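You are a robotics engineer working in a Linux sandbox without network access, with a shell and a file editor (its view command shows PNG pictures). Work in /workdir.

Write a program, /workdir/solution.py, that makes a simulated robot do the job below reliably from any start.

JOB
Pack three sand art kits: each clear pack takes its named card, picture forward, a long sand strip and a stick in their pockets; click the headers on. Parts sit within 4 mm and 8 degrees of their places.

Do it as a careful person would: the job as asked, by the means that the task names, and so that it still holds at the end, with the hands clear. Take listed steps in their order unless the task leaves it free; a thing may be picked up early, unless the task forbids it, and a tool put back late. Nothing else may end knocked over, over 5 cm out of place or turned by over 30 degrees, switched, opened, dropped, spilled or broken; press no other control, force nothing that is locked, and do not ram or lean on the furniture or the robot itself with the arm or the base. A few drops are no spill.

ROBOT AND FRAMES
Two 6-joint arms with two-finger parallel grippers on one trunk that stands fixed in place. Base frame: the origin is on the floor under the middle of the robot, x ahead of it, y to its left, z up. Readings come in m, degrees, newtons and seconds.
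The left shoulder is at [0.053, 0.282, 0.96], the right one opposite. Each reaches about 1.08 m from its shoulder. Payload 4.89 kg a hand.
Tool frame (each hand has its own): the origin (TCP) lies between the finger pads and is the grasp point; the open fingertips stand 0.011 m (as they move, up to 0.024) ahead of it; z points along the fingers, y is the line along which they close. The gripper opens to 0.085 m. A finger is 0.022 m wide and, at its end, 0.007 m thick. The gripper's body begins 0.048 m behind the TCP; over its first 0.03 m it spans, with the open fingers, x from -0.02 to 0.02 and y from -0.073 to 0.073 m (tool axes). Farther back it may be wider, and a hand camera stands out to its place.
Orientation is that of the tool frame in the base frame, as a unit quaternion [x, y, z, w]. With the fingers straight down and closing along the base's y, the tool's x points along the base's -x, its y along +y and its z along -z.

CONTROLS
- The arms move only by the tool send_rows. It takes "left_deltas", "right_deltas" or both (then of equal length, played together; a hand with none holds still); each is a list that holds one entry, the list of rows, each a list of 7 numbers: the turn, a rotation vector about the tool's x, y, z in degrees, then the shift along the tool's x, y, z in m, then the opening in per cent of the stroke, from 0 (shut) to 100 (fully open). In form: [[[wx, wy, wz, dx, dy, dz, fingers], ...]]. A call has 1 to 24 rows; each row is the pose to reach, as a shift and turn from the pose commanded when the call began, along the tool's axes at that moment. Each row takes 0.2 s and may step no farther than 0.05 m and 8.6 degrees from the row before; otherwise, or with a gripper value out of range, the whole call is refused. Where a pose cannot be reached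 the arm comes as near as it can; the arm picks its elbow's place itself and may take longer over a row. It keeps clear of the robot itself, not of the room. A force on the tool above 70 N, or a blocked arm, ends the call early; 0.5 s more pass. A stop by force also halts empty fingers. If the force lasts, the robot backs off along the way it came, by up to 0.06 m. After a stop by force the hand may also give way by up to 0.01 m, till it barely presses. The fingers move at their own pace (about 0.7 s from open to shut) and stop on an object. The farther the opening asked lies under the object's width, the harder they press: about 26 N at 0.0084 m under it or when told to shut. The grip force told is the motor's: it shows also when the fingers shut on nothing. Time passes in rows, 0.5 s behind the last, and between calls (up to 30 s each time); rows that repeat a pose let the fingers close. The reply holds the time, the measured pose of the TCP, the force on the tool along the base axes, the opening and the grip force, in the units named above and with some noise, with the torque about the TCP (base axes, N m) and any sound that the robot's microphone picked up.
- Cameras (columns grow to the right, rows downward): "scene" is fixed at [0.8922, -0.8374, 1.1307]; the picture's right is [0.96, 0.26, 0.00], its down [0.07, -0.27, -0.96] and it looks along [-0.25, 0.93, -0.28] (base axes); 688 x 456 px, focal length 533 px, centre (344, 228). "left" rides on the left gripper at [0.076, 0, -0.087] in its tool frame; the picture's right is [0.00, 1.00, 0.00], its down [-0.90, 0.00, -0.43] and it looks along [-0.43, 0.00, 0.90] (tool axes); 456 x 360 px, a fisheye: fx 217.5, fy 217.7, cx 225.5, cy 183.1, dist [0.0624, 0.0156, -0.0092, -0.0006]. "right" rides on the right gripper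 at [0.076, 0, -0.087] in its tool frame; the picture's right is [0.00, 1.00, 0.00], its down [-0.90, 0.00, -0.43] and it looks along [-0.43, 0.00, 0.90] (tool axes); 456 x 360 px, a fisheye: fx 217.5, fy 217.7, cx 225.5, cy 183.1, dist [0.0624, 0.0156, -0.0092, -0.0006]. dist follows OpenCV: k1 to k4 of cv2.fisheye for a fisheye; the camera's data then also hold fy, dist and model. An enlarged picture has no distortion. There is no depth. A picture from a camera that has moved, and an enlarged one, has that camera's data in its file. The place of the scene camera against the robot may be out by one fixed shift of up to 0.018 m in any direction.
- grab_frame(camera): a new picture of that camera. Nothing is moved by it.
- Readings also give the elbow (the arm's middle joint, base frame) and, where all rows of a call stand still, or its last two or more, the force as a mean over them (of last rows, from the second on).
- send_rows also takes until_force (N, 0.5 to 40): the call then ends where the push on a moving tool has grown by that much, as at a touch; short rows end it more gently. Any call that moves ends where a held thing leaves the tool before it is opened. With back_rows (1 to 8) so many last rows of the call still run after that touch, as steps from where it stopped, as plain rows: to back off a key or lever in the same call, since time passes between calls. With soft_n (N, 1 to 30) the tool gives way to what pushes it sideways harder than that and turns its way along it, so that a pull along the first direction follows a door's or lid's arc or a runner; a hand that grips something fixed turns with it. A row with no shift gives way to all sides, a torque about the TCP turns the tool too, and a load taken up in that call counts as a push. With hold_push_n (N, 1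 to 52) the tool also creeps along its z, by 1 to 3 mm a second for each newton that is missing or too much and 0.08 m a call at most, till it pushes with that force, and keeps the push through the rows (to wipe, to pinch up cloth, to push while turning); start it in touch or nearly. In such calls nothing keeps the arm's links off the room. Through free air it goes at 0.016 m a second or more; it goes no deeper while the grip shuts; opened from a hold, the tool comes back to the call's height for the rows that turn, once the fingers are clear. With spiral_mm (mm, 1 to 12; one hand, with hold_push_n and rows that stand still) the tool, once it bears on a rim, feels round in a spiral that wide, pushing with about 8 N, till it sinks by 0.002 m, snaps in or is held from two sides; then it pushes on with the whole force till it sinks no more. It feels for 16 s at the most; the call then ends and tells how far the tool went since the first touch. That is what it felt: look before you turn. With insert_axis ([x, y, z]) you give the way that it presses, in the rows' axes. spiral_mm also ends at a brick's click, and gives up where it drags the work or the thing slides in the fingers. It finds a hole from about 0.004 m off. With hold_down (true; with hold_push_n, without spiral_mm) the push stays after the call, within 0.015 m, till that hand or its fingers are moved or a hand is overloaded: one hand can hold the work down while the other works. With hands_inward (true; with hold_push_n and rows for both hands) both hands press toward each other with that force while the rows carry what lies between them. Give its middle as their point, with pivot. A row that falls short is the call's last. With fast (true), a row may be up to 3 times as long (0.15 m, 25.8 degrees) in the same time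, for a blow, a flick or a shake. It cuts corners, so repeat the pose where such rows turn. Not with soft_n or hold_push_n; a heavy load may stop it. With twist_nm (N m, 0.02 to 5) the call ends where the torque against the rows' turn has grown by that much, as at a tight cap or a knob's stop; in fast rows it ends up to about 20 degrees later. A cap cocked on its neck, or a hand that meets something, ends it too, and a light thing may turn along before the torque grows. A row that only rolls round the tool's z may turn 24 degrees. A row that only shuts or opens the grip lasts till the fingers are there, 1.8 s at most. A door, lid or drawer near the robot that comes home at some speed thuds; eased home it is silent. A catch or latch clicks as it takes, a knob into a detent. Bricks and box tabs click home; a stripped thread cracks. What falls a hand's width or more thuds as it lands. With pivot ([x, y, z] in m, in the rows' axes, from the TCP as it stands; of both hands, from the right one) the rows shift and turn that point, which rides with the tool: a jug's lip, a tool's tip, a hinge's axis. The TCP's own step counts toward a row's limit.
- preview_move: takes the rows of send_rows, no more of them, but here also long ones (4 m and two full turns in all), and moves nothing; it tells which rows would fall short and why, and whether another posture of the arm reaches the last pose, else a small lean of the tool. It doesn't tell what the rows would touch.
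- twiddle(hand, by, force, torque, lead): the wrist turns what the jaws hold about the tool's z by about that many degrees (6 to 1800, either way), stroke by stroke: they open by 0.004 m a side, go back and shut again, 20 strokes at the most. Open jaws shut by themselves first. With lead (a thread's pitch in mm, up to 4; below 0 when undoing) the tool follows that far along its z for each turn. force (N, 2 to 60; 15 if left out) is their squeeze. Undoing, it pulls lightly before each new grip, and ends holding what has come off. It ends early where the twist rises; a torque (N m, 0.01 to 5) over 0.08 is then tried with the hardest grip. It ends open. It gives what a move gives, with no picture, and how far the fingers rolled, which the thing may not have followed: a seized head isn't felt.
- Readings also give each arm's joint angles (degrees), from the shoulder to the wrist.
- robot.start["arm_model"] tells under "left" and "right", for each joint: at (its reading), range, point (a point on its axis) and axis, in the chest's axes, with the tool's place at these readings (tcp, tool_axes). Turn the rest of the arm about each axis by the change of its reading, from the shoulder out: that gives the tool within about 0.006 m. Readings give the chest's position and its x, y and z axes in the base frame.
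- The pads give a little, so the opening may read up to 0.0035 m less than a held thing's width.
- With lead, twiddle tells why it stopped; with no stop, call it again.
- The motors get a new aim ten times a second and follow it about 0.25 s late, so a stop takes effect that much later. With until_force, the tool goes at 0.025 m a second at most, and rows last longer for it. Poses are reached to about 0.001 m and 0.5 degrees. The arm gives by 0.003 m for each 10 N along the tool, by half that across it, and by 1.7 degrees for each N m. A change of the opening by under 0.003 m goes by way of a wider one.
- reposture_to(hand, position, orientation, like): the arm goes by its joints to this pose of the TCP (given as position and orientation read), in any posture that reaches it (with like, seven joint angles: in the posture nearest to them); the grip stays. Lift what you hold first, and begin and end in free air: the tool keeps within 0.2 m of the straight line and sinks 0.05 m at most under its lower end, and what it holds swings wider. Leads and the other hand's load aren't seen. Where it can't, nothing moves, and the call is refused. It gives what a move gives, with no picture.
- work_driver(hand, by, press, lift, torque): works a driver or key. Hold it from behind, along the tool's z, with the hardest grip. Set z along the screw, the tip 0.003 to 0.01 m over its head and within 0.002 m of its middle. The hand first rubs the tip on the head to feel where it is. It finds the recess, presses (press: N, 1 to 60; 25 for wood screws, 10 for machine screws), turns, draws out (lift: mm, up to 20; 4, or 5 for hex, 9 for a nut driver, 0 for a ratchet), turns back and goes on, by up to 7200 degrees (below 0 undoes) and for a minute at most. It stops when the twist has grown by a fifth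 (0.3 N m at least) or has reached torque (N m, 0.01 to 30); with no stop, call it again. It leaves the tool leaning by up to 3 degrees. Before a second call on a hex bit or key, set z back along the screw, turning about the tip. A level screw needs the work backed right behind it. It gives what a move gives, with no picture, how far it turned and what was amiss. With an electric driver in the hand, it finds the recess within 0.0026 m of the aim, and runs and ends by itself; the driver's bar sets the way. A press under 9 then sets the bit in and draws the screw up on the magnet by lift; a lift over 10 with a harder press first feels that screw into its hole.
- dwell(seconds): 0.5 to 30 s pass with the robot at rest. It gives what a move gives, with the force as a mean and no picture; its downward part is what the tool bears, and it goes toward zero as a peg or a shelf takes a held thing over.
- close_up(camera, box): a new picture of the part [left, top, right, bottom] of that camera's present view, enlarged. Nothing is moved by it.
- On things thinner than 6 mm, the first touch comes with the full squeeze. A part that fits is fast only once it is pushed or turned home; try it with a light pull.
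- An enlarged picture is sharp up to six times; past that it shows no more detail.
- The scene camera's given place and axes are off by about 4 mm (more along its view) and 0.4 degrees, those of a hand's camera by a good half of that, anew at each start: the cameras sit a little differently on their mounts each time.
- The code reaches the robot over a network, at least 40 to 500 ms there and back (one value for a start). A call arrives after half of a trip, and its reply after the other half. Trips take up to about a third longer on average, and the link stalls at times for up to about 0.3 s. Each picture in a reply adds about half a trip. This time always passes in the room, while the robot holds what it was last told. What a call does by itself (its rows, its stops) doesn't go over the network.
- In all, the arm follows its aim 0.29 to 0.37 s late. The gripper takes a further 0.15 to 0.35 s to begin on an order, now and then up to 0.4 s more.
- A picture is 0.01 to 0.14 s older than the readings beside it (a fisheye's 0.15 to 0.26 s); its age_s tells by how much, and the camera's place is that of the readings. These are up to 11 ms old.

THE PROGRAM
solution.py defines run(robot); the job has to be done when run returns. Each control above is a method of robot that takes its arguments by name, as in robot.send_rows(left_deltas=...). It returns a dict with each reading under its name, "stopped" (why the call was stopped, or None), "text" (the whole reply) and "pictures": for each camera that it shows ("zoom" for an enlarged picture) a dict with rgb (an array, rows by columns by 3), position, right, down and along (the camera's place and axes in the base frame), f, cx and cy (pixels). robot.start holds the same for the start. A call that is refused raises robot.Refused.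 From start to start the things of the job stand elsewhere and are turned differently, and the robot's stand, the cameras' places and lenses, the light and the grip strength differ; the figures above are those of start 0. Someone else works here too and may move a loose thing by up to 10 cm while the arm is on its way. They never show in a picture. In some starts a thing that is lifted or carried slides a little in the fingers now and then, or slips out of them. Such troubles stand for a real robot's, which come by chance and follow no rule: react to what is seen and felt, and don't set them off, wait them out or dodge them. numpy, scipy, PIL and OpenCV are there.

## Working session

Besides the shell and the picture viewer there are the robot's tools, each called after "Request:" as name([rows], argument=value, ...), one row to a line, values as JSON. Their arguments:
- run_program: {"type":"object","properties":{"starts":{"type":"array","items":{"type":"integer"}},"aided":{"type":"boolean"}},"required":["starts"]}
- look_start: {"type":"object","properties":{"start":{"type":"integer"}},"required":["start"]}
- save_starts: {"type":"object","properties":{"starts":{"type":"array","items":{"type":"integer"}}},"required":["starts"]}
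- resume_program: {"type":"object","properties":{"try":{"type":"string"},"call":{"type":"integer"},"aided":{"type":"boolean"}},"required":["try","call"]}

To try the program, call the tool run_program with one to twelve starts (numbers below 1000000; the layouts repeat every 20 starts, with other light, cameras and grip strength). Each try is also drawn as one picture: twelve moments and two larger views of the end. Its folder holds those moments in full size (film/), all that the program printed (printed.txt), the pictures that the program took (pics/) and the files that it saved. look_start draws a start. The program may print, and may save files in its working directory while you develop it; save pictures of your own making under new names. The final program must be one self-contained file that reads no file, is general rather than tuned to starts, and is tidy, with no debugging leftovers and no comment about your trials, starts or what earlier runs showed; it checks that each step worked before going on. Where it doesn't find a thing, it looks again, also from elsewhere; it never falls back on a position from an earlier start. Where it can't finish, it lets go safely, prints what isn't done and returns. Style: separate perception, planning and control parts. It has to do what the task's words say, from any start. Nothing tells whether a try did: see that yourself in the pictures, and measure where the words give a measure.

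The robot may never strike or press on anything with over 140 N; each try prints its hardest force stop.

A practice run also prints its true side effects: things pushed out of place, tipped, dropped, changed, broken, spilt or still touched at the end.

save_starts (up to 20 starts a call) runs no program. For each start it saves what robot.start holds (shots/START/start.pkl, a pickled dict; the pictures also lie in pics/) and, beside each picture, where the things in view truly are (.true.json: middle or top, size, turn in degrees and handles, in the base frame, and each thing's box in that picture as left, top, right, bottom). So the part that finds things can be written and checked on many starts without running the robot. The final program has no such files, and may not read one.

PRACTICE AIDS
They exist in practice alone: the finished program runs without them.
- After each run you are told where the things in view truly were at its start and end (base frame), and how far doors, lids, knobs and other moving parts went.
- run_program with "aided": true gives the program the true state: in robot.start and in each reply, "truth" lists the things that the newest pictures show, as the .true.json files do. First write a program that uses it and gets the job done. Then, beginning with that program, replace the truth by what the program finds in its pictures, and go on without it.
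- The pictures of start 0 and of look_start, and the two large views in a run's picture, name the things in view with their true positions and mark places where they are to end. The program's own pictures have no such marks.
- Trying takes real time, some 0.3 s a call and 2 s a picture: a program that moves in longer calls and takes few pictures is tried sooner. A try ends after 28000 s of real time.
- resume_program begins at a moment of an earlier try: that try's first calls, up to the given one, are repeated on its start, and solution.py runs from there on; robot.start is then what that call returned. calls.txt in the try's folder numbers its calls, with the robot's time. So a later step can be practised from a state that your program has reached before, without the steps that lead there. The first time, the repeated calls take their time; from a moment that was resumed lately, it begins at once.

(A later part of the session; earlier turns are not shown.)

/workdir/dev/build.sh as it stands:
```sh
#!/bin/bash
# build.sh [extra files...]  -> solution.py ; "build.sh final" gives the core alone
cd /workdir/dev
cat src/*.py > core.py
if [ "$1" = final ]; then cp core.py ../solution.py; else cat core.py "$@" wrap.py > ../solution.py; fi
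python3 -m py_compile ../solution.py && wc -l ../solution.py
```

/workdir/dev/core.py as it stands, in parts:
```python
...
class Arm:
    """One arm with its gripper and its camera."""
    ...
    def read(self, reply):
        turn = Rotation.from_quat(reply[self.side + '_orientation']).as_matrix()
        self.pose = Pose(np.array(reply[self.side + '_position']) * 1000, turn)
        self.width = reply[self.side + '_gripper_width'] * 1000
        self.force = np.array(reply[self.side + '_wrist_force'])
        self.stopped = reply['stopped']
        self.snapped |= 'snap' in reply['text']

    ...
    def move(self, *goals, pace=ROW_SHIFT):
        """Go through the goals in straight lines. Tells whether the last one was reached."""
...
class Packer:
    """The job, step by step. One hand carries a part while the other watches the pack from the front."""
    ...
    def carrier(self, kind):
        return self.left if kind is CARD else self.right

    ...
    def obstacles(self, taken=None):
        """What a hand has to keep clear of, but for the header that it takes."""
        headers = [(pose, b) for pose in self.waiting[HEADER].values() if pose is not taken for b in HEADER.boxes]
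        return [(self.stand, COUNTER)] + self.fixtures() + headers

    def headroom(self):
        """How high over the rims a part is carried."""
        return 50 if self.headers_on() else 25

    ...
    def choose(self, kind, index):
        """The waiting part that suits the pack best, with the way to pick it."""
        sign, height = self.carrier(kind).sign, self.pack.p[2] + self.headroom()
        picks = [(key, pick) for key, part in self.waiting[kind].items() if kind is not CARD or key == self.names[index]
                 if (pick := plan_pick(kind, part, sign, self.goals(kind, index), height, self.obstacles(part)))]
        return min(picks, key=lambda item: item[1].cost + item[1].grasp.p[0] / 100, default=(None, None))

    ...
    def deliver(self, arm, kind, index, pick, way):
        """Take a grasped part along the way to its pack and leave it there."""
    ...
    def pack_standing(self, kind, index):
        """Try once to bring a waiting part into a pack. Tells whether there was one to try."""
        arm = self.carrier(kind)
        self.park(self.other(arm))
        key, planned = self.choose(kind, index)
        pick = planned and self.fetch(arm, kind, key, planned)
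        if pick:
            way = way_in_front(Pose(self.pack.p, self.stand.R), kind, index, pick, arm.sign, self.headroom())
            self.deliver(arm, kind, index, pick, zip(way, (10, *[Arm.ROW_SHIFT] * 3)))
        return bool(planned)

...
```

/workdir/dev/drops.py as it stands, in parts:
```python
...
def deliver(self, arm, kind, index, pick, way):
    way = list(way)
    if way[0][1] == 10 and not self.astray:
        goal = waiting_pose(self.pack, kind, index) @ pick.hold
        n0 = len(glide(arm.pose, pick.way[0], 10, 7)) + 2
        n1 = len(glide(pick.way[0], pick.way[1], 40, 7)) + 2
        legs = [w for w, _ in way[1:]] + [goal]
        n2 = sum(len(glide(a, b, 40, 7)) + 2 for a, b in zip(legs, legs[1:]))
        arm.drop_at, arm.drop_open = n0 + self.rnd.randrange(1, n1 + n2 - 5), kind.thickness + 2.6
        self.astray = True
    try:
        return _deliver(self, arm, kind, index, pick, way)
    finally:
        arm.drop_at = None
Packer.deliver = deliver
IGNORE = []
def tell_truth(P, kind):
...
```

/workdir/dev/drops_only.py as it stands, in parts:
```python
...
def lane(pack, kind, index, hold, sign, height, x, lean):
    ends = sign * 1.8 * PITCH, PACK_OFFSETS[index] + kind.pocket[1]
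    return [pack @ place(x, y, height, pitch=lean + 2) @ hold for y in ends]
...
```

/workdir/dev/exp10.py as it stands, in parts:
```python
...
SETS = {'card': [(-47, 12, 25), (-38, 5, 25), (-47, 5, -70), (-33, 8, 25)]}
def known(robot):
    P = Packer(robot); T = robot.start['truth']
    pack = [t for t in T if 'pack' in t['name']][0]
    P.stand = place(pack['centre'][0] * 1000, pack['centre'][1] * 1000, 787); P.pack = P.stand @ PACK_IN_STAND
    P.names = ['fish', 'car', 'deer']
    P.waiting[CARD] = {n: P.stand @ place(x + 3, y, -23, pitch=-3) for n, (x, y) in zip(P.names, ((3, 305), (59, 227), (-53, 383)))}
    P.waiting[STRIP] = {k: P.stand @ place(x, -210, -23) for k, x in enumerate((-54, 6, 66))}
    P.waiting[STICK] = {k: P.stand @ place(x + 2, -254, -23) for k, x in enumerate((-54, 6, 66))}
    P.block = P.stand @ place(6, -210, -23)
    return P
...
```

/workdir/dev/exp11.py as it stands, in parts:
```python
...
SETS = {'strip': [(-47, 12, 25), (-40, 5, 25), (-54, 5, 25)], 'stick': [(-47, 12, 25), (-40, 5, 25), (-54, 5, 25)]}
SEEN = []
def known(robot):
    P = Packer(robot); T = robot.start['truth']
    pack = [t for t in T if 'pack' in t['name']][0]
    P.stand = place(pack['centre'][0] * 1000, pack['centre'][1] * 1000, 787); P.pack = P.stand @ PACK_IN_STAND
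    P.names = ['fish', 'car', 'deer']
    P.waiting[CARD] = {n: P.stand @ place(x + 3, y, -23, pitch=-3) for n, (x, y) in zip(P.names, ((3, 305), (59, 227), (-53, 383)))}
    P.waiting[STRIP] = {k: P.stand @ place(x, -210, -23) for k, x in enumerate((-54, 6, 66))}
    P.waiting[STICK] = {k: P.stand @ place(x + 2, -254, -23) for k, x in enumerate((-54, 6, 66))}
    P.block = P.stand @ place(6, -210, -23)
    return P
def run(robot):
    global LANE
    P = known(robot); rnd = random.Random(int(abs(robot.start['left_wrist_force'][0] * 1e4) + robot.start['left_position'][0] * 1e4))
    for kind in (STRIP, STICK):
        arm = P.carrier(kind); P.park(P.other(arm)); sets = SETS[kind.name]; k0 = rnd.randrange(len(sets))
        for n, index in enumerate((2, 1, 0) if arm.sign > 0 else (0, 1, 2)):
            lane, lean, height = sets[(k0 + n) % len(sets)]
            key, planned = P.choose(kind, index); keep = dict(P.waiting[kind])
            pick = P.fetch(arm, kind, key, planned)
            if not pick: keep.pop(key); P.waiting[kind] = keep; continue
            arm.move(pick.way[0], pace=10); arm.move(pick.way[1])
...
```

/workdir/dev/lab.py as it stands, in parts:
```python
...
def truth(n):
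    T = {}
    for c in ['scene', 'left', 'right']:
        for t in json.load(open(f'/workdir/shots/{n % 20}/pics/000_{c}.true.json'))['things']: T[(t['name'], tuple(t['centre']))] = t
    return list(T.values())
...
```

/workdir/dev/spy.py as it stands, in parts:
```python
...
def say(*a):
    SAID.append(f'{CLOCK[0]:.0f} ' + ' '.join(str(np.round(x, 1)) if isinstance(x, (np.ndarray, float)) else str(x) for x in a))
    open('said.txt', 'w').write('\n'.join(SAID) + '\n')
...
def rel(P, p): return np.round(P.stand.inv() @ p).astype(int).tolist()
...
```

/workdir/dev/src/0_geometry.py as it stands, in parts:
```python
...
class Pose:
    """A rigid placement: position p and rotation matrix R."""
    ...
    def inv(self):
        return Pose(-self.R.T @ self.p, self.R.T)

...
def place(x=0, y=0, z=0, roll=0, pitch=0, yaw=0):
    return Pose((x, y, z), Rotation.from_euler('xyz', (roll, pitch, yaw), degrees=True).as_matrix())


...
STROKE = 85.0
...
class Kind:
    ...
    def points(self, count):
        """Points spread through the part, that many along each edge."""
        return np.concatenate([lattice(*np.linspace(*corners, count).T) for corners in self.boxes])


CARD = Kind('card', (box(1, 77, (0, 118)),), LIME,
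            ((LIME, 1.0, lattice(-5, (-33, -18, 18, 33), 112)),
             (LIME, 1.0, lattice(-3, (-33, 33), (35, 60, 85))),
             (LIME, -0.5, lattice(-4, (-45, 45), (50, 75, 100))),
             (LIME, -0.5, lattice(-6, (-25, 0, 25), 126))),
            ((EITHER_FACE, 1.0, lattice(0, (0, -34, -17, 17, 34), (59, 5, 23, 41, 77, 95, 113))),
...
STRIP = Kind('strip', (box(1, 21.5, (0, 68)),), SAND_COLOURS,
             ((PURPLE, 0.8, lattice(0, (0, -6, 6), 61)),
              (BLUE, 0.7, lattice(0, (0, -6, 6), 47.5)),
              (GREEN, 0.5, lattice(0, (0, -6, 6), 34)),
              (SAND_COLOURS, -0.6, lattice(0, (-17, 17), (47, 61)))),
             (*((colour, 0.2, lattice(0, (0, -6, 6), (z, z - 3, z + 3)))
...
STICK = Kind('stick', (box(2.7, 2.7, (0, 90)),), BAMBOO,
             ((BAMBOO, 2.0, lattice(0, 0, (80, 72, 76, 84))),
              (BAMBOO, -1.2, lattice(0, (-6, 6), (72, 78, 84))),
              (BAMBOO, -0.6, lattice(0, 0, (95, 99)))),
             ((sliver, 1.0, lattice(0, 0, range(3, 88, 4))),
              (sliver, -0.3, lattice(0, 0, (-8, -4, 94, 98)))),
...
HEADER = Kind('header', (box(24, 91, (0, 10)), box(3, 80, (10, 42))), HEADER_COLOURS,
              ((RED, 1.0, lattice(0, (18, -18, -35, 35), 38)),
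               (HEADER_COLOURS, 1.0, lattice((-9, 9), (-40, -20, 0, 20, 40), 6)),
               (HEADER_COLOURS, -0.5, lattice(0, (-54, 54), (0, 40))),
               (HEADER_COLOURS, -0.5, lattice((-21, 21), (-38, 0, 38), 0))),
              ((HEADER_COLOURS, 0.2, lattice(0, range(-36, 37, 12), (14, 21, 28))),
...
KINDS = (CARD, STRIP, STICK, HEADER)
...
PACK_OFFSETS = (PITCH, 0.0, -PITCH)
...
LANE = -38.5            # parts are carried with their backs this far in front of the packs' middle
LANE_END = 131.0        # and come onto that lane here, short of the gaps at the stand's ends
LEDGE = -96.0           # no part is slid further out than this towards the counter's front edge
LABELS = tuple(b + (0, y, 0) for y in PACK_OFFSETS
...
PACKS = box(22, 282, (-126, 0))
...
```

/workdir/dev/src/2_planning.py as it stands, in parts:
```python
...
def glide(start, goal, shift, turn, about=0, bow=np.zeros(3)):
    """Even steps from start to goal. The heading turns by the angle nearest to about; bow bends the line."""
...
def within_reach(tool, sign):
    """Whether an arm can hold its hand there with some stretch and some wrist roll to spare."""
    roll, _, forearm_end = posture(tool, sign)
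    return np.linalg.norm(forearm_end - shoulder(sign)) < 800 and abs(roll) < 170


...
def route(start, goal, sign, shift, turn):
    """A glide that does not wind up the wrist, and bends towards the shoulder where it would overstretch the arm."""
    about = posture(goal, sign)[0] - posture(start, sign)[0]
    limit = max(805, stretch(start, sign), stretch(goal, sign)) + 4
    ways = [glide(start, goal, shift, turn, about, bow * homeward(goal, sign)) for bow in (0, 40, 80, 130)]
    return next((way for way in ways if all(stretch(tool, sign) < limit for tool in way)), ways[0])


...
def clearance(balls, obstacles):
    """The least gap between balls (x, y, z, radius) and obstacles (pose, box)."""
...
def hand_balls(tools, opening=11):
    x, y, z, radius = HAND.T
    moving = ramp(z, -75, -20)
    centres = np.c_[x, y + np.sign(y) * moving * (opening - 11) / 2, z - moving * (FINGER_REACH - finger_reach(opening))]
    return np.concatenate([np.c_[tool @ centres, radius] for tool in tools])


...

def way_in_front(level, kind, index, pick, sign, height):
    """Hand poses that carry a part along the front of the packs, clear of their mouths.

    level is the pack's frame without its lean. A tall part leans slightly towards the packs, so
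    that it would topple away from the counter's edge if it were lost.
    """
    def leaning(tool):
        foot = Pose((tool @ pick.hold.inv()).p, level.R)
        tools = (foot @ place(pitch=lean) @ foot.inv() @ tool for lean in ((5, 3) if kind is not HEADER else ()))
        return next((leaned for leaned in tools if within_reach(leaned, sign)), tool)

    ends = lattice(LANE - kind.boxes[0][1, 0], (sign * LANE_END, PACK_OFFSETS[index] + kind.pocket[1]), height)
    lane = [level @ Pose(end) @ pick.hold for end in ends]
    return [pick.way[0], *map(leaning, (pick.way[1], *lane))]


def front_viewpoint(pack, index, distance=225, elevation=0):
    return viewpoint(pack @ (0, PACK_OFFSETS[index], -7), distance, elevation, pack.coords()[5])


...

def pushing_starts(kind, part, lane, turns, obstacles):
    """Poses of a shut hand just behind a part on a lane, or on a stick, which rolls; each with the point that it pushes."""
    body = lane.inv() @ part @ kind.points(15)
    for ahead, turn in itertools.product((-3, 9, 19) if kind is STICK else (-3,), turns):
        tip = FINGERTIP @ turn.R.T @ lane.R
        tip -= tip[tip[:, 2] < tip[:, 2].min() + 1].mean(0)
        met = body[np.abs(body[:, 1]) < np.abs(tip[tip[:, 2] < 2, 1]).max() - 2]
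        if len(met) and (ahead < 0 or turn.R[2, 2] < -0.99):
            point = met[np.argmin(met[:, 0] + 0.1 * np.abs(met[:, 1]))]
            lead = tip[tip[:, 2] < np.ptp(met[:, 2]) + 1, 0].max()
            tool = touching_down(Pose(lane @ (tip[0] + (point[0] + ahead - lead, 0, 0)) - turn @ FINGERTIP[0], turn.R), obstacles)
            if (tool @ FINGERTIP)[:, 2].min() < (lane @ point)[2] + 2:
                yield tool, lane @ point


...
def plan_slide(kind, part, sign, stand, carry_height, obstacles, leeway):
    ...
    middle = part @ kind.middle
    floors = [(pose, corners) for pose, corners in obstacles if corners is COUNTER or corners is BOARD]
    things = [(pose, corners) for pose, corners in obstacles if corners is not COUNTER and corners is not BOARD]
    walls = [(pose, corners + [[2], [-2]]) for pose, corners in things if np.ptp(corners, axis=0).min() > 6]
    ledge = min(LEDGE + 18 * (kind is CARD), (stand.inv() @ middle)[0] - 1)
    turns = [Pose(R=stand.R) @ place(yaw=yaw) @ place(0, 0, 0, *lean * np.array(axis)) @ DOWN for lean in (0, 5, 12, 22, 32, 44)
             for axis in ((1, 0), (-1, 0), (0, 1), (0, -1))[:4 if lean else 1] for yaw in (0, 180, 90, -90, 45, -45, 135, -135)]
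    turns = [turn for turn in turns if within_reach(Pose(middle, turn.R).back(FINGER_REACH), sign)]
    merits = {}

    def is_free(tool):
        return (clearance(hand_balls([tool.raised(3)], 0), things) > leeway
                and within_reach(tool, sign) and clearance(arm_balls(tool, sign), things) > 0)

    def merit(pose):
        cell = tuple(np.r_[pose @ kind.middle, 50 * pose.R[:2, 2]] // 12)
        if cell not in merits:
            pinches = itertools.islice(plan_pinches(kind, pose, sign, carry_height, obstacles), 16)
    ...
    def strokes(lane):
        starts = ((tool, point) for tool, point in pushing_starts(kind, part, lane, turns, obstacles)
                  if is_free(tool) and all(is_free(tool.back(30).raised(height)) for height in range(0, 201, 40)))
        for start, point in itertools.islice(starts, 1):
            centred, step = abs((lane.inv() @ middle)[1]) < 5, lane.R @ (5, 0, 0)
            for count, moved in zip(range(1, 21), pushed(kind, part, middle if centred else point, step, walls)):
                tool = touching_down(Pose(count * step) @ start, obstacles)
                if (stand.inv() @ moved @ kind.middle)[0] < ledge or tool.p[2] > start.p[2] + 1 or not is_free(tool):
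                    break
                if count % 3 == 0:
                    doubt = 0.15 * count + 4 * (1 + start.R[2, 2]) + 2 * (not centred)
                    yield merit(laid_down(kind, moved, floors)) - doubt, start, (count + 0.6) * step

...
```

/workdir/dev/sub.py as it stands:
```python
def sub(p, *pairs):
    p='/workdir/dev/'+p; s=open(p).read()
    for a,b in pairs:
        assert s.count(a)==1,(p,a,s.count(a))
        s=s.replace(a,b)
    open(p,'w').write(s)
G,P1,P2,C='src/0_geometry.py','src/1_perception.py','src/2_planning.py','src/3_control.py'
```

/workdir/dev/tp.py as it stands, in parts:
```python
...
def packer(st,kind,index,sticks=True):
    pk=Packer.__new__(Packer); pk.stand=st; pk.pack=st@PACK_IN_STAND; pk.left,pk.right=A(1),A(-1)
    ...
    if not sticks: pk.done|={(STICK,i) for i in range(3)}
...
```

```bash
cd /workdir/dev; rm -rf src_v7; cp -r src src_v7; cat > /tmp/e.py <<'EOF'
exec(open('sub.py').read())
s=open(P2).read()
a=s.index("def way_in_front("); b=s.index("def front_viewpoint(")
s=s[:a]+'''def way_in_front(level, kind, index, pick, sign, headroom, obstacles):
    """Hand poses that carry a part round to the front of the packs, along it and up before its own pack.

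    level is the pack's frame without its lean. So that a part would stay on the counter if it were
    lost, it travels as low as it can, and a tall one leans slightly towards the packs.
    """
    def leaning(tool):
        foot = Pose((tool @ pick.hold.inv()).p, level.R)
        tools = (foot @ place(pitch=lean) @ foot.inv() @ tool for lean in ((5, 3) if kind is not HEADER else ()))
        return next((leaned for leaned in tools if within_reach(leaned, sign)), tool)

    def on_lane(along, height):
        return leaning(level @ Pose((LANE - half_depth, along, height)) @ pick.hold)

    def is_free(way):
        tools = [tool for start, goal in zip(way, way[1:]) for tool in route(start, goal, sign, 12, 6)]
        body = np.concatenate([tool @ pick.hold.inv() @ kind.points(4) for tool in tools])
        balls = np.r_[hand_balls(tools), np.c_[body, np.zeros(len(body))]]
        return all(within_reach(tool, sign) for tool in way) and clearance(balls, obstacles) > 7

    lift, top = pick.way
    half_depth, half_width, _ = kind.boxes[0][1]
    x, y, z = level.inv() @ lift @ pick.hold.inv().p
    entry = y if x < LANE + 10 else sign * (PACKS[1, 1] + half_width + 14)
    end = PACK_OFFSETS[index] + kind.pocket[1]
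    for height in np.arange(LOWEST_CARRY, 0, 15):
        corner = leaning(Pose(level.R @ (0, sign * max(sign * (entry - y), 0), height - z)) @ lift)
        way = [lift, corner, on_lane(entry, height), on_lane(end, height), on_lane(end, headroom)]
        if is_free(way):
            return way
    return [lift, leaning(top), on_lane(entry, headroom), on_lane(end, headroom)]


'''+s[b:]
open(P2,'w').write(s)
sub(G,("LANE_END = 131.0        # and come onto that lane here, short of the gaps at the stand's ends\n","LOWEST_CARRY = -74.0    # and with their feet no lower than this against the rims, which clears a header on the counter\n"))
sub(C,("""            way = way_in_front(Pose(self.pack.p, self.stand.R), kind, index, pick, arm.sign, self.headroom())
            self.deliver(arm, kind, index, pick, zip(way, (10, *[Arm.ROW_SHIFT] * 3)))
""","""            others = [(pose, kind.boxes[0]) for pose in self.waiting[kind].values()]
            level = Pose(self.pack.p, self.stand.R)
            way = way_in_front(level, kind, index, pick, arm.sign, self.headroom(), self.obstacles() + others)
            self.deliver(arm, kind, index, pick, zip(way, (10, *[Arm.ROW_SHIFT] * 4)))
"""))
sub(P2,("def pushing_starts(kind, part, lane, turns, obstacles):","def pushing_starts(kind, part, lane, turns, obstacles, gap):"),
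('"""Poses of a shut hand just behind a part on a lane,','"""Poses of a shut hand a gap behind a part on a lane,'),
("itertools.product((-3, 9, 19) if kind is STICK else (-3,), turns)","itertools.product((-gap, 9, 19) if kind is STICK else (-gap,), turns)"),
("pushing_starts(kind, part, lane, turns, obstacles)\n","pushing_starts(kind, part, lane, turns, obstacles, gap)\n"),
("    merits = {}\n","    merits, gap = {}, 2.5 + leeway\n"),
("start, (count + 0.6) * step","start, count * step + gap * lane.R[:, 0]"))
EOF
python3 /tmp/e.py
cat > tw.py <<'EOF'
exec(open('/workdir/dev/tp.py').read().split("if __name__")[0])
for n in range(20):
    T=truth(n); pk0=[t for t in T if 'pack' in t['name']]
    c=[t for t in T if 'fish' in t['name']][0]['centre']; st=place(c[0]*1000-3,c[1]*1000-305,787)
    pk=packer(st,CARD,0); pk.done=set(); out=[]
    W={CARD:{k:st@place(x+3,y,-23,pitch=-3) for k,(x,y) in zip(pk.names,((3,305),(59,227),(-53,383)))},
       STRIP:{k:st@place(x,-210,-23) for k,x in enumerate((-54,6,66))},STICK:{k:st@place(x+2,-254,-23) for k,x in enumerate((-54,6,66))},
       HEADER:{k:place(t['centre'][0]*1000,t['centre'][1]*1000,760,yaw=t['yaw']+90) for k,t in enumerate(t for t in T if 'header' in t['name'])}}
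    t0=time.time()
    for kind in KINDS:
        pk.waiting[kind]=W[kind]; out.append(kind.name[:3])
        for i in range(3):
            key,pick=pk.choose(kind,i); pk.waiting[kind].pop(key); sign=pk.carrier(kind).sign
            others=[(p,kind.boxes[0]) for p in pk.waiting[kind].values()]
            way=way_in_front(Pose(pk.pack.p,st.R),kind,i,pick,sign,pk.headroom(),pk.obstacles()+others)
            out.append(round((way[2]@pick.hold.inv()).p[2]-760)); pk.done.add((kind,i))
    print(n,*out,round(time.time()-t0,1))
EOF
python3 tw.py
```

```text
0 car 58 58 58 str 88 88 88 sti 73 73 73 hea 73 73 73 0.7
1 car 58 58 58 str 88 88 88 sti 73 73 73 hea 73 73 73 0.6
2 car 58 58 58 str 88 88 88 sti 73 73 73 hea 73 73 73 0.6
3 car 58 58 58 str 88 88 88 sti 73 73 73 hea 73 73 73 0.6
4 car 58 58 58 str 88 88 88 sti 73 73 73 hea 73 73 73 0.7
5 car 58 58 58 str 88 88 88 sti 73 73 73 hea 73 73 73 0.7
6 car 58 58 58 str 88 88 88 sti 73 73 73 hea 73 73 73 0.7
7 car 58 58 58 str 88 88 88 sti 73 73 73 hea 157 73 73 0.9
8 car 58 58 58 str 88 88 88 sti 73 73 73 hea 73 73 73 0.6
9 car 58 58 58 str 88 88 88 sti 73 73 73 hea 73 73 73 0.7
10 car 58 58 58 str 88 88 88 sti 73 73 73 hea 73 73 73 0.9
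11 car 58 58 58 str 88 88 88 sti 73 73 73 hea 73 73 182 0.8
12 car 58 58 58 str 88 88 88 sti 73 73 73 hea 73 73 73 0.6
13 car 58 58 58 str 88 88 88 sti 73 73 73 hea 73 73 73 0.7
14 car 58 58 58 str 88 88 88 sti 73 73 73 hea 73 73 73 0.7
15 car 58 58 58 str 88 88 88 sti 73 73 73 hea 73 73 182 1.3
16 car 58 58 58 str 88 88 157 sti 73 73 73 hea 88 73 73 0.9
17 car 58 58 58 str 88 88 88 sti 73 73 73 hea 73 73 73 0.7
18 car 58 58 58 str 88 88 88 sti 73 73 73 hea 73 73 73 1.3
19 car 58 58 58 str 88 88 88 sti 73 73 73 hea 73 73 73 0.7
```

```bash
cd /workdir/dev; python3 - <<'EOF'
s=open('drops.py').read()
a=s.index("        n0 = len("); b=s.index("        self.astray = True")
s=s[:a]+"""        n0 = len(glide(arm.pose, pick.way[0], 10, 7)) + 2
        legs = [w for w, _ in way] + [goal]
        n2 = sum(len(glide(a, b, 40, 7)) + 2 for a, b in zip(legs, legs[1:]))
        arm.drop_at, arm.drop_open = n0 + self.rnd.randrange(1, n2 - 4), kind.thickness + (4.5 if kind is CARD else 2.6)
"""+s[b:]
open('drops.py','w').write(s)
e=open('exp10.py').read()
known=e[e.index('def known'):e.index('def run')]
open('exp12.py','w').write(s[:s.index('IGNORE = []')]+known+'''
SEEN = []
Packer.insert = lambda self, *a: True
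Packer.make_sure = lambda self, *a, **k: True
def run(robot):
    P = known(robot); P.rnd = random.Random(int(abs(robot.start['left_wrist_force'][0] * 1e4) + robot.start['left_position'][0] * 1e4))
    P.waiting[HEADER] = {k: place(t['centre'][0] * 1000, t['centre'][1] * 1000, 760, yaw=t['yaw'] + 90) for k, t in enumerate(t for t in robot.start['truth'] if 'header' in t['name'])}
    P.inspect_header = lambda arm, rough: rough
    SEEN.extend(np.array(t['centre']) for t in robot.start['truth'])
    for kind in (HEADER, STRIP, STICK, CARD):
        arm = P.carrier(kind)
        for index in (0, 1, 2):
            keep = dict(P.waiting[kind]); key, _ = P.choose(kind, index); P.astray = False
            if key is None: continue
            P.pack_standing(kind, index); keep.pop(key); P.waiting[kind] = keep
            arm.opening = STROKE; arm.move(Pose((*arm.pose.p[:2], 1020), arm.pose.R))
            T = robot.grab_frame(camera='scene')['truth'] + robot.grab_frame(camera=arm.side)['truth']
            t = [t for t in T if kind.name in t['name'] and all(np.linalg.norm(np.array(t['centre']) - c) > 0.006 for c in SEEN)]
            SEEN.extend(np.array(u['centre']) for u in T)
            say('T', kind.name, str(t and (*rel(P, np.array(t[0]['centre']) * 1000), t[0]['tilt'])).replace(' ', ''))
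''')
EOF
./build.sh spy.py exp12.py
```

```text
2001 ../solution.py
```

Request:
run_program(starts=[580,583,584,587,590,593,596,597], aided=true)

```text
start 580: the program ran to its end; ended at 308 s after 180 calls; force stops 0; side effects: kit card deer on the floor; kit strip on the floor; picture: runs/046_start580/film.png
truly, at the start (base frame, m): fish card middle [0.759, 0.42, 0.824], turned -90.0 degrees; car card middle [0.815, 0.342, 0.824], turned -90.0 degrees; deer card middle [0.703, 0.498, 0.824], turned -90.0 degrees; long sand strip middle [0.702, -0.095, 0.798], turned -90.0 degrees; long bamboo stick middle [0.704, -0.139, 0.809], turned -90.0 degrees; long sand strip middle [0.762, -0.095, 0.798], turned -90.0 degrees; long bamboo stick middle [0.764, -0.139, 0.809], turned -90.0 degrees; long sand strip middle [0.822, -0.095, 0.798], turned -90.0 degrees; long bamboo stick middle [0.824, -0.139, 0.809], turned -90.0 degrees; red header middle [0.881, -0.175, 0.781], turned -116.0 degrees; red header middle [0.893, -0.309, 0.781], turned 95.0 degrees; red header middle [0.756, -0.225, 0.781], turned 57.0 degrees; clear triple pack middle [0.756, 0.115, 0.829], turned -90.0 degrees
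truly, at the end (base frame, m): fish card middle [0.761, 0.401, 0.782], turned -106.0 degrees; car card middle [0.887, 0.341, 0.763], turned -90.0 degrees; deer card middle [0.621, 0.042, 0.001], turned -129.0 degrees; long sand strip middle [0.785, 0.14, 0.003], turned 70.0 degrees; long bamboo stick middle [0.699, 0.135, 0.767], turned -127.0 degrees; long sand strip middle [0.71, 0.103, 0.763], turned 12.0 degrees; long bamboo stick middle [0.774, -0.045, 0.761], turned -90.0 degrees; long sand strip middle [0.689, 0.033, 0.763], turned -96.0 degrees; long bamboo stick middle [0.731, 0.033, 0.787], turned 152.0 degrees; red header middle [0.8, -0.14, 0.792], turned -68.0 degrees; red header middle [0.894, -0.309, 0.781], turned 95.0 degrees; red header middle [0.794, -0.201, 0.768], turned 96.0 degrees; clear triple pack middle [0.756, 0.115, 0.829], turned -90.0 degrees; small usb plug middle [0.846, 0.077, 0.763], turned -30.0 degrees; usb lead middle [0.953, 0.133, 0.762]; green mat middle [0.998, -0.214, 0.761]

start 583: the program ran to its end; ended at 385 s after 194 calls; force stops 0; side effects: kit header on the floor; picture: runs/046_start583/film.png
truly, at the start (base frame, m): fish card middle [0.659, 0.27, 0.824], turned -90.0 degrees; car card middle [0.715, 0.192, 0.824], turned -90.0 degrees; deer card middle [0.603, 0.348, 0.824], turned -90.0 degrees; long sand strip middle [0.602, -0.245, 0.798], turned -90.0 degrees; long bamboo stick middle [0.604, -0.289, 0.809], turned -90.0 degrees; long sand strip middle [0.662, -0.245, 0.798], turned -90.0 degrees; long bamboo stick middle [0.664, -0.289, 0.809], turned -90.0 degrees; long sand strip middle [0.722, -0.245, 0.798], turned -90.0 degrees; long bamboo stick middle [0.724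, -0.289, 0.809], turned -90.0 degrees; red header middle [0.796, -0.26, 0.781], turned 87.0 degrees; red header middle [0.653, -0.442, 0.781], turned 102.0 degrees; red header middle [0.781, -0.374, 0.781], turned 91.0 degrees; clear triple pack middle [0.656, -0.035, 0.829], turned -90.0 degrees
truly, at the end (base frame, m): fish card middle [0.589, 0.144, 0.776], turned -146.0 degrees; car card middle [0.604, 0.176, 0.776], turned -86.0 degrees; deer card middle [0.63, -0.132, 0.824], turned -90.0 degrees; long sand strip middle [0.597, 0.04, 0.763], turned 0.0 degrees; long bamboo stick middle [0.612, 0.029, 0.761], turned -1.0 degrees; long sand strip middle [0.615, -0.132, 0.763], turned 179.0 degrees; long bamboo stick middle [0.713, -0.267, 0.785], turned 117.0 degrees; long sand strip middle [0.577, -0.2, 0.763], turned -90.0 degrees; long bamboo stick middle [0.62, -0.205, 0.78], turned 139.0 degrees; red header middle [0.559, -0.115, 0.768], turned 156.0 degrees; red header middle [0.475, 0.078, 0.008], turned 110.0 degrees; red header middle [0.703, -0.396, 0.768], turned 125.0 degrees; clear triple pack middle [0.655, -0.035, 0.829], turned -90.0 degrees; small usb plug middle [0.746, -0.073, 0.763], turned -30.0 degrees; usb lead middle [0.853, -0.017, 0.762]; green mat middle [0.898, -0.364, 0.761]

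start 584: the program ran to its end; ended at 297 s after 175 calls; force stops 0; side effects: none; picture: runs/046_start584/film.png
truly, at the start (base frame, m): fish card middle [0.809, 0.32, 0.824], turned -90.0 degrees; car card middle [0.865, 0.242, 0.824], turned -90.0 degrees; deer card middle [0.753, 0.398, 0.824], turned -90.0 degrees; long sand strip middle [0.752, -0.195, 0.798], turned -90.0 degrees; long bamboo stick middle [0.754, -0.239, 0.809], turned -90.0 degrees; long sand strip middle [0.812, -0.195, 0.798], turned -90.0 degrees; long bamboo stick middle [0.814, -0.239, 0.809], turned -90.0 degrees; long sand strip middle [0.872, -0.195, 0.798], turned -90.0 degrees; long bamboo stick middle [0.874, -0.239, 0.809], turned -90.0 degrees; red header middle [0.851, -0.415, 0.781], turned 3.0 degrees; red header middle [0.943, -0.106, 0.781], turned -18.0 degrees; red header middle [0.873, -0.298, 0.781], turned -137.0 degrees; clear triple pack middle [0.806, 0.015, 0.829], turned -90.0 degrees
truly, at the end (base frame, m): fish card middle [0.708, 0.161, 0.765], turned -137.0 degrees; car card middle [0.81, 0.203, 0.783], turned -103.0 degrees; deer card middle [0.799, 0.209, 0.781], turned -89.0 degrees; long sand strip middle [0.742, 0.126, 0.763], turned -90.0 degrees; long bamboo stick middle [0.78, 0.01, 0.809], turned -110.0 degrees; long sand strip middle [0.782, 0.011, 0.801], turned -90.0 degrees; long bamboo stick middle [0.804, -0.233, 0.807], turned -73.0 degrees; long sand strip middle [0.804, -0.157, 0.763], turned -89.0 degrees; long bamboo stick middle [0.839, -0.163, 0.787], turned 57.0 degrees; red header middle [0.804, -0.328, 0.768], turned 90.0 degrees; red header middle [0.747, -0.082, 0.788], turned -86.0 degrees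; red header middle [0.755, -0.019, 0.781], turned -90.0 degrees; clear triple pack middle [0.808, 0.015, 0.829], turned -90.0 degrees; small usb plug middle [0.896, -0.023, 0.763], turned -30.0 degrees; usb lead middle [1.003, 0.033, 0.762]; large usb plug middle [1.005, 0.205, 0.763], turned -90.0 degrees

start 587: the program ran to its end; ended at 300 s after 176 calls; force stops 0; side effects: kit stick on the floor; picture: runs/046_start587/film.png
truly, at the start (base frame, m): fish card middle [0.809, 0.37, 0.824], turned -90.0 degrees; car card middle [0.865, 0.292, 0.824], turned -90.0 degrees; deer card middle [0.753, 0.448, 0.824], turned -90.0 degrees; long sand strip middle [0.752, -0.145, 0.798], turned -90.0 degrees; long bamboo stick middle [0.754, -0.189, 0.809], turned -90.0 degrees; long sand strip middle [0.812, -0.145, 0.798], turned -90.0 degrees; long bamboo stick middle [0.814, -0.189, 0.809], turned -90.0 degrees; long sand strip middle [0.872, -0.145, 0.798], turned -90.0 degrees; long bamboo stick middle [0.874, -0.189, 0.809], turned -90.0 degrees; red header middle [0.727, -0.031, 0.781], turned 120.0 degrees; red header middle [0.803, -0.428, 0.781], turned -66.0 degrees; red header middle [0.909, -0.305, 0.781], turned 120.0 degrees; clear triple pack middle [0.806, 0.065, 0.829], turned -90.0 degrees
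truly, at the end (base frame, m): fish card middle [0.779, 0.191, 0.82], turned -91.0 degrees; car card middle [0.779, 0.159, 0.8], turned 177.0 degrees; deer card middle [0.778, -0.036, 0.82], turned -84.0 degrees; long sand strip middle [0.766, 0.136, 0.763], turned -2.0 degrees; long sand strip middle [0.743, 0.029, 0.763], turned 80.0 degrees; long bamboo stick middle [0.815, -0.188, 0.809], turned 17.0 degrees; long sand strip middle [0.742, 0.002, 0.763], turned -99.0 degrees; long bamboo stick middle [0.934, -0.208, 0.762], turned -92.0 degrees; red header middle [0.748, 0.086, 0.781], turned -70.0 degrees; red header middle [0.784, -0.119, 0.793], turned -122.0 degrees; red header middle [0.703, -0.05, 0.768], turned -65.0 degrees; clear triple pack middle [0.808, 0.065, 0.829], turned -90.0 degrees; small usb plug middle [0.896, 0.027, 0.763], turned -30.0 degrees; usb lead middle [1.003, 0.083, 0.762]; green mat middle [1.048, -0.264, 0.761]; large usb plug middle [1.005, 0.254, 0.763], turned -90.0 degrees
truly, parts that move: yellow tray right inner wall turns from 90 (shut) to 0 (open) degrees: 0 at the start, 0 to 0 on the way, 0 at the end

start 590: the program ran to its end; ended at 300 s after 174 calls; force stops 0; side effects: kit header on the floor; kit strip on the floor; picture: runs/046_start590/film.png
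truly, at the start (base frame, m): fish card middle [0.709, 0.37, 0.824], turned -90.0 degrees; car card middle [0.765, 0.292, 0.824], turned -90.0 degrees; deer card middle [0.653, 0.448, 0.824], turned -90.0 degrees; long sand strip middle [0.652, -0.145, 0.798], turned -90.0 degrees; long bamboo stick middle [0.654, -0.189, 0.809], turned -90.0 degrees; long sand strip middle [0.712, -0.145, 0.798], turned -90.0 degrees; long bamboo stick middle [0.714, -0.189, 0.809], turned -90.0 degrees; long sand strip middle [0.772, -0.145, 0.798], turned -90.0 degrees; long bamboo stick middle [0.774, -0.189, 0.809], turned -90.0 degrees; red header middle [0.725, -0.325, 0.781], turned 55.0 degrees; red header middle [0.828, -0.218, 0.781], turned 76.0 degrees; red header middle [0.825, -0.06, 0.781], turned -4.0 degrees; clear triple pack middle [0.706, 0.065, 0.829], turned -90.0 degrees; small usb plug middle [0.796, 0.027, 0.763], turned -30.0 degrees
truly, at the end (base frame, m): fish card middle [0.717, 0.369, 0.824], turned -90.0 degrees; car card middle [0.681, 0.182, 0.817], turned -90.0 degrees; deer card middle [0.68, 0.152, 0.817], turned -90.0 degrees; long sand strip middle [0.705, -0.24, 0.763], turned -131.0 degrees; long bamboo stick middle [0.646, -0.073, 0.761], turned 153.0 degrees; long sand strip middle [0.639, 0.084, 0.763], turned -85.0 degrees; long bamboo stick middle [0.682, -0.155, 0.785], turned -138.0 degrees; long sand strip middle [0.326, 0.077, 0.003], turned 111.0 degrees; long bamboo stick middle [0.83, -0.202, 0.762], turned -81.0 degrees; red header middle [0.409, -0.235, 0.008], turned 111.0 degrees; red header middle [0.806, -0.3, 0.781], turned 77.0 degrees; red header middle [0.763, -0.086, 0.784], turned -151.0 degrees; clear triple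 pack middle [0.708, 0.065, 0.829], turned -90.0 degrees; small usb plug middle [0.796, 0.027, 0.763], turned -30.0 degrees; usb lead middle [0.903, 0.083, 0.762]; large usb plug middle [0.905, 0.254, 0.763], turned -90.0 degrees

start 593: the program ran to its end; ended at 337 s after 166 calls; force stops 0; side effects: kit stick on the floor; picture: runs/046_start593/film.png
truly, at the start (base frame, m): fish card middle [0.759, 0.22, 0.824], turned -90.0 degrees; car card middle [0.815, 0.142, 0.824], turned -90.0 degrees; deer card middle [0.703, 0.298, 0.824], turned -90.0 degrees; long sand strip middle [0.702, -0.295, 0.798], turned -90.0 degrees; long bamboo stick middle [0.704, -0.339, 0.809], turned -90.0 degrees; long sand strip middle [0.762, -0.295, 0.798], turned -90.0 degrees; long bamboo stick middle [0.764, -0.339, 0.809], turned -90.0 degrees; long sand strip middle [0.822, -0.295, 0.798], turned -90.0 degrees; long bamboo stick middle [0.824, -0.339, 0.809], turned -90.0 degrees; red header middle [0.695, -0.432, 0.781], turned -89.0 degrees; red header middle [0.763, -0.432, 0.781], turned -87.0 degrees; red header middle [0.848, -0.474, 0.781], turned 66.0 degrees; clear triple pack middle [0.756, -0.085, 0.829], turned -90.0 degrees
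truly, at the end (base frame, m): fish card middle [0.713, -0.013, 0.78], turned -176.0 degrees; car card middle [0.713, -0.076, 0.808], turned -90.0 degrees; deer card middle [0.767, 0.105, 0.784], turned -100.0 degrees; long sand strip middle [0.704, -0.297, 0.799], turned -90.0 degrees; long sand strip middle [0.706, -0.219, 0.771], turned 31.0 degrees; long bamboo stick middle [0.765, -0.334, 0.809], turned -112.0 degrees; long sand strip middle [0.814, -0.181, 0.763], turned 5.0 degrees; long bamboo stick middle [0.711, -0.196, 0.778], turned 3.0 degrees; red header middle [0.64, -0.081, 0.781], turned -128.0 degrees; red header middle [0.705, -0.26, 0.81], turned -87.0 degrees; red header middle [0.841, -0.392, 0.768], turned -149.0 degrees; clear triple pack middle [0.758, -0.085, 0.829], turned -90.0 degrees; small usb plug middle [0.846, -0.123, 0.763], turned -30.0 degrees; usb lead middle [0.953, -0.067, 0.762]; large usb plug middle [0.955, 0.105, 0.763], turned -90.0 degrees; small bowl middle [1.01, 0.18, 0.785], turned -90.0 degrees

start 596: the program ran to its end; ended at 0 s after 0 calls; force stops 0; side effects: none; picture: runs/046_start596/film.png
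truly, at the start (base frame, m): fish card middle [0.859, 0.32, 0.824], turned -90.0 degrees; car card middle [0.915, 0.242, 0.824], turned -90.0 degrees; deer card middle [0.803, 0.398, 0.824], turned -90.0 degrees; long sand strip middle [0.802, -0.195, 0.798], turned -90.0 degrees; long bamboo stick middle [0.804, -0.239, 0.809], turned -90.0 degrees; long sand strip middle [0.862, -0.195, 0.798], turned -90.0 degrees; long bamboo stick middle [0.864, -0.239, 0.809], turned -90.0 degrees; long sand strip middle [0.922, -0.195, 0.798], turned -90.0 degrees; long bamboo stick middle [0.924, -0.239, 0.809], turned -90.0 degrees; red header middle [0.922, -0.413, 0.781], turned 95.0 degrees; red header middle [0.849, -0.407, 0.781], turned -87.0 degrees; red header middle [0.791, -0.369, 0.781], turned -108.0 degrees
truly, at the end (base frame, m): fish card middle [0.859, 0.32, 0.824], turned -90.0 degrees; car card middle [0.915, 0.242, 0.824], turned -90.0 degrees; deer card middle [0.803, 0.398, 0.824], turned -90.0 degrees; long sand strip middle [0.802, -0.195, 0.798], turned -90.0 degrees; long bamboo stick middle [0.804, -0.239, 0.809], turned -90.0 degrees; long sand strip middle [0.862, -0.195, 0.798], turned -90.0 degrees; long bamboo stick middle [0.864, -0.239, 0.809], turned -90.0 degrees; long sand strip middle [0.922, -0.195, 0.798], turned -90.0 degrees; long bamboo stick middle [0.924, -0.239, 0.809], turned -90.0 degrees; red header middle [0.922, -0.413, 0.781], turned 95.0 degrees; red header middle [0.849, -0.407, 0.781], turned -87.0 degrees; red header middle [0.791, -0.369, 0.781], turned -108.0 degrees
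Traceback (most recent call last):
  File "solution.py", line 1997, in run
    _run(robot)
    ~~~~^^^^^^^
  File "solution.py", line 1947, in run
    P = known(robot); P.rnd = random.Random(int(abs(robot.start['left_wrist_force'][0] * 1e4) + robot.start['left_position'][0] * 1e4))
  File "solution.py", line 1934, in known
    pack = [t for t in T if 'pack' in t['name']][0]
           ~~~~~~~~~~~~~~~~~~~~~~~~~~~~~~~~~~~~~^^^
IndexError: list index out of range

start 597: the program ran to its end; ended at 332 s after 175 calls; force stops 0; side effects: kit stick on the floor; picture: runs/046_start597/film.png
truly, at the start (base frame, m): fish card middle [0.709, 0.42, 0.824], turned -90.0 degrees; car card middle [0.765, 0.342, 0.824], turned -90.0 degrees; deer card middle [0.653, 0.498, 0.824], turned -90.0 degrees; long sand strip middle [0.652, -0.095, 0.798], turned -90.0 degrees; long bamboo stick middle [0.654, -0.139, 0.809], turned -90.0 degrees; long sand strip middle [0.712, -0.095, 0.798], turned -90.0 degrees; long bamboo stick middle [0.714, -0.139, 0.809], turned -90.0 degrees; long sand strip middle [0.772, -0.095, 0.798], turned -90.0 degrees; long bamboo stick middle [0.774, -0.139, 0.809], turned -90.0 degrees; red header middle [0.819, -0.229, 0.781], turned 58.0 degrees; red header middle [0.803, 0.001, 0.781], turned 123.0 degrees; red header middle [0.696, -0.342, 0.781], turned -33.0 degrees; clear triple pack middle [0.706, 0.115, 0.829], turned -90.0 degrees; small usb plug middle [0.796, 0.077, 0.763], turned -30.0 degrees
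truly, at the end (base frame, m): fish card middle [0.711, 0.405, 0.782], turned -120.0 degrees; car card middle [0.617, 0.313, 0.763], turned -90.0 degrees; deer card middle [0.681, 0.207, 0.822], turned -90.0 degrees; long sand strip middle [0.651, -0.095, 0.798], turned -91.0 degrees; long sand strip middle [0.714, -0.095, 0.798], turned -90.0 degrees; long bamboo stick middle [0.686, 0.077, 0.802], turned -92.0 degrees; long sand strip middle [0.649, -0.031, 0.776], turned -91.0 degrees; long bamboo stick middle [0.601, 0.007, 0.761], turned -167.0 degrees; red header middle [0.807, -0.221, 0.781], turned 69.0 degrees; red header middle [0.679, -0.093, 0.805], turned -126.0 degrees; red header middle [0.655, 0.12, 0.781], turned -89.0 degrees; clear triple pack middle [0.708, 0.115, 0.829], turned -90.0 degrees; small usb plug middle [0.796, 0.077, 0.763], turned -30.0 degrees; usb lead middle [0.903, 0.133, 0.762]; large usb plug middle [0.905, 0.304, 0.763], turned -90.0 degrees
truly, parts that move: yellow tray right inner wall turns from 90 (shut) to 0 (open) degrees: 0 at the start, 0 to 0 on the way, 0 at the end
```

```bash
cd /workdir/runs; for k in header strip stick card; do echo $k; for d in 046*; do echo -n "  ${d: -3} "; grep " T $k" $d/said.txt | cut -d' ' -f4 | tr '\n' ' '; echo; done; done; cat 046*/printed.txt; grep -H short 046*/said.txt | wc -l
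```

```text
header
  580 (38,-316,-19,108) (36,-254,5,108) [] 
  583 (-181,113,-779,108) (47,-361,-19,108) (-96,-80,-19,108) 
  584 (-2,-343,-19,108) (-54,-38,-6,0) (-58,-94,2,110) 
  587 (-58,20,-6,0) (-13,-185,6,108) (-100,-114,-19,108) 
  590 (-297,-300,-779,108) (57,-151,-3,94) (100,-365,-6,0) 
  593 (-107,4,-6,0) (-49,-173,23,57) (85,-307,-19,108) 
  596 
  597 (-51,5,-6,0) (-27,-208,18,0) (101,-336,-6,0) 
strip
  580 (29,25,-784,90) (-46,-12,-24,90) (-56,-80,-11,65) 
  583 (-58,75,-24,90) (-41,-97,-24,90) (-79,-165,-24,90) 
  584 (-64,111,-24,90) (-24,-4,14,27) (-2,-172,-24,90) 
  587 (-40,71,-24,90) (-63,-39,-24,90) (-64,-63,-24,90) 
  590 (-1,-305,-24,90) (-67,19,-24,90) (-380,12,-784,90) 
  593 [] (-50,-134,-16,90) (58,-96,-24,90) 
  596 
  597 [] [] (-57,-146,-11,65) 
stick
  580 (-57,20,-20,82) (18,-160,-26,90) (-18,-86,0,90) 
  583 (-44,64,-26,90) (57,-232,-2,90) (-36,-170,-7,108) 
  584 (-25,-11,23,29) [] (33,-178,0,88) 
  587 [] [] (128,-273,-25,89) 
  590 (-60,-138,-26,90) [] (124,-267,-25,90) 
  593 [] [] (-45,-111,-9,67) 
  596 
  597 [] (-21,-38,16,45) (-105,-108,-26,90) 
card
  580 (5,286,-5,90) (131,226,-24,93) (-135,-73,-786,90) 
  583 (-60,178,-10,76) (-67,179,-11,77) (-26,-97,37,12) 
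  584 (-29,152,28,31) (-98,146,-22,87) (-7,194,-6,84) 
  587 (-27,126,34,15) (-27,94,13,90) (-28,-101,33,20) 
  590 (11,304,37,5) (-25,117,30,16) (-26,87,30,17) 
  593 (-41,72,-7,88) (-43,9,21,36) (11,190,-3,80) 
  596 
  597 (5,290,-5,90) (-89,198,-24,96) (-25,92,35,19) 
Traceback (most recent call last):
  File "solution.py", line 1997, in run
    _run(robot)
    ~~~~^^^^^^^
  File "solution.py", line 1947, in run
    P = known(robot); P.rnd = random.Random(int(abs(robot.start['left_wrist_force'][0] * 1e4) + robot.start['left_position'][0] * 1e4))
  File "solution.py", line 1934, in known
    pack = [t for t in T if 'pack' in t['name']][0]
           ~~~~~~~~~~~~~~~~~~~~~~~~~~~~~~~~~~~~~^^^
IndexError: list index out of range

73grep: 046_start596/said.txt: No such file or directory
grep: 046_start596/said.txt: No such file or directory
grep: 046_start596/said.txt: No such file or directory
grep: 046_start596/said.txt: No such file or directory
```

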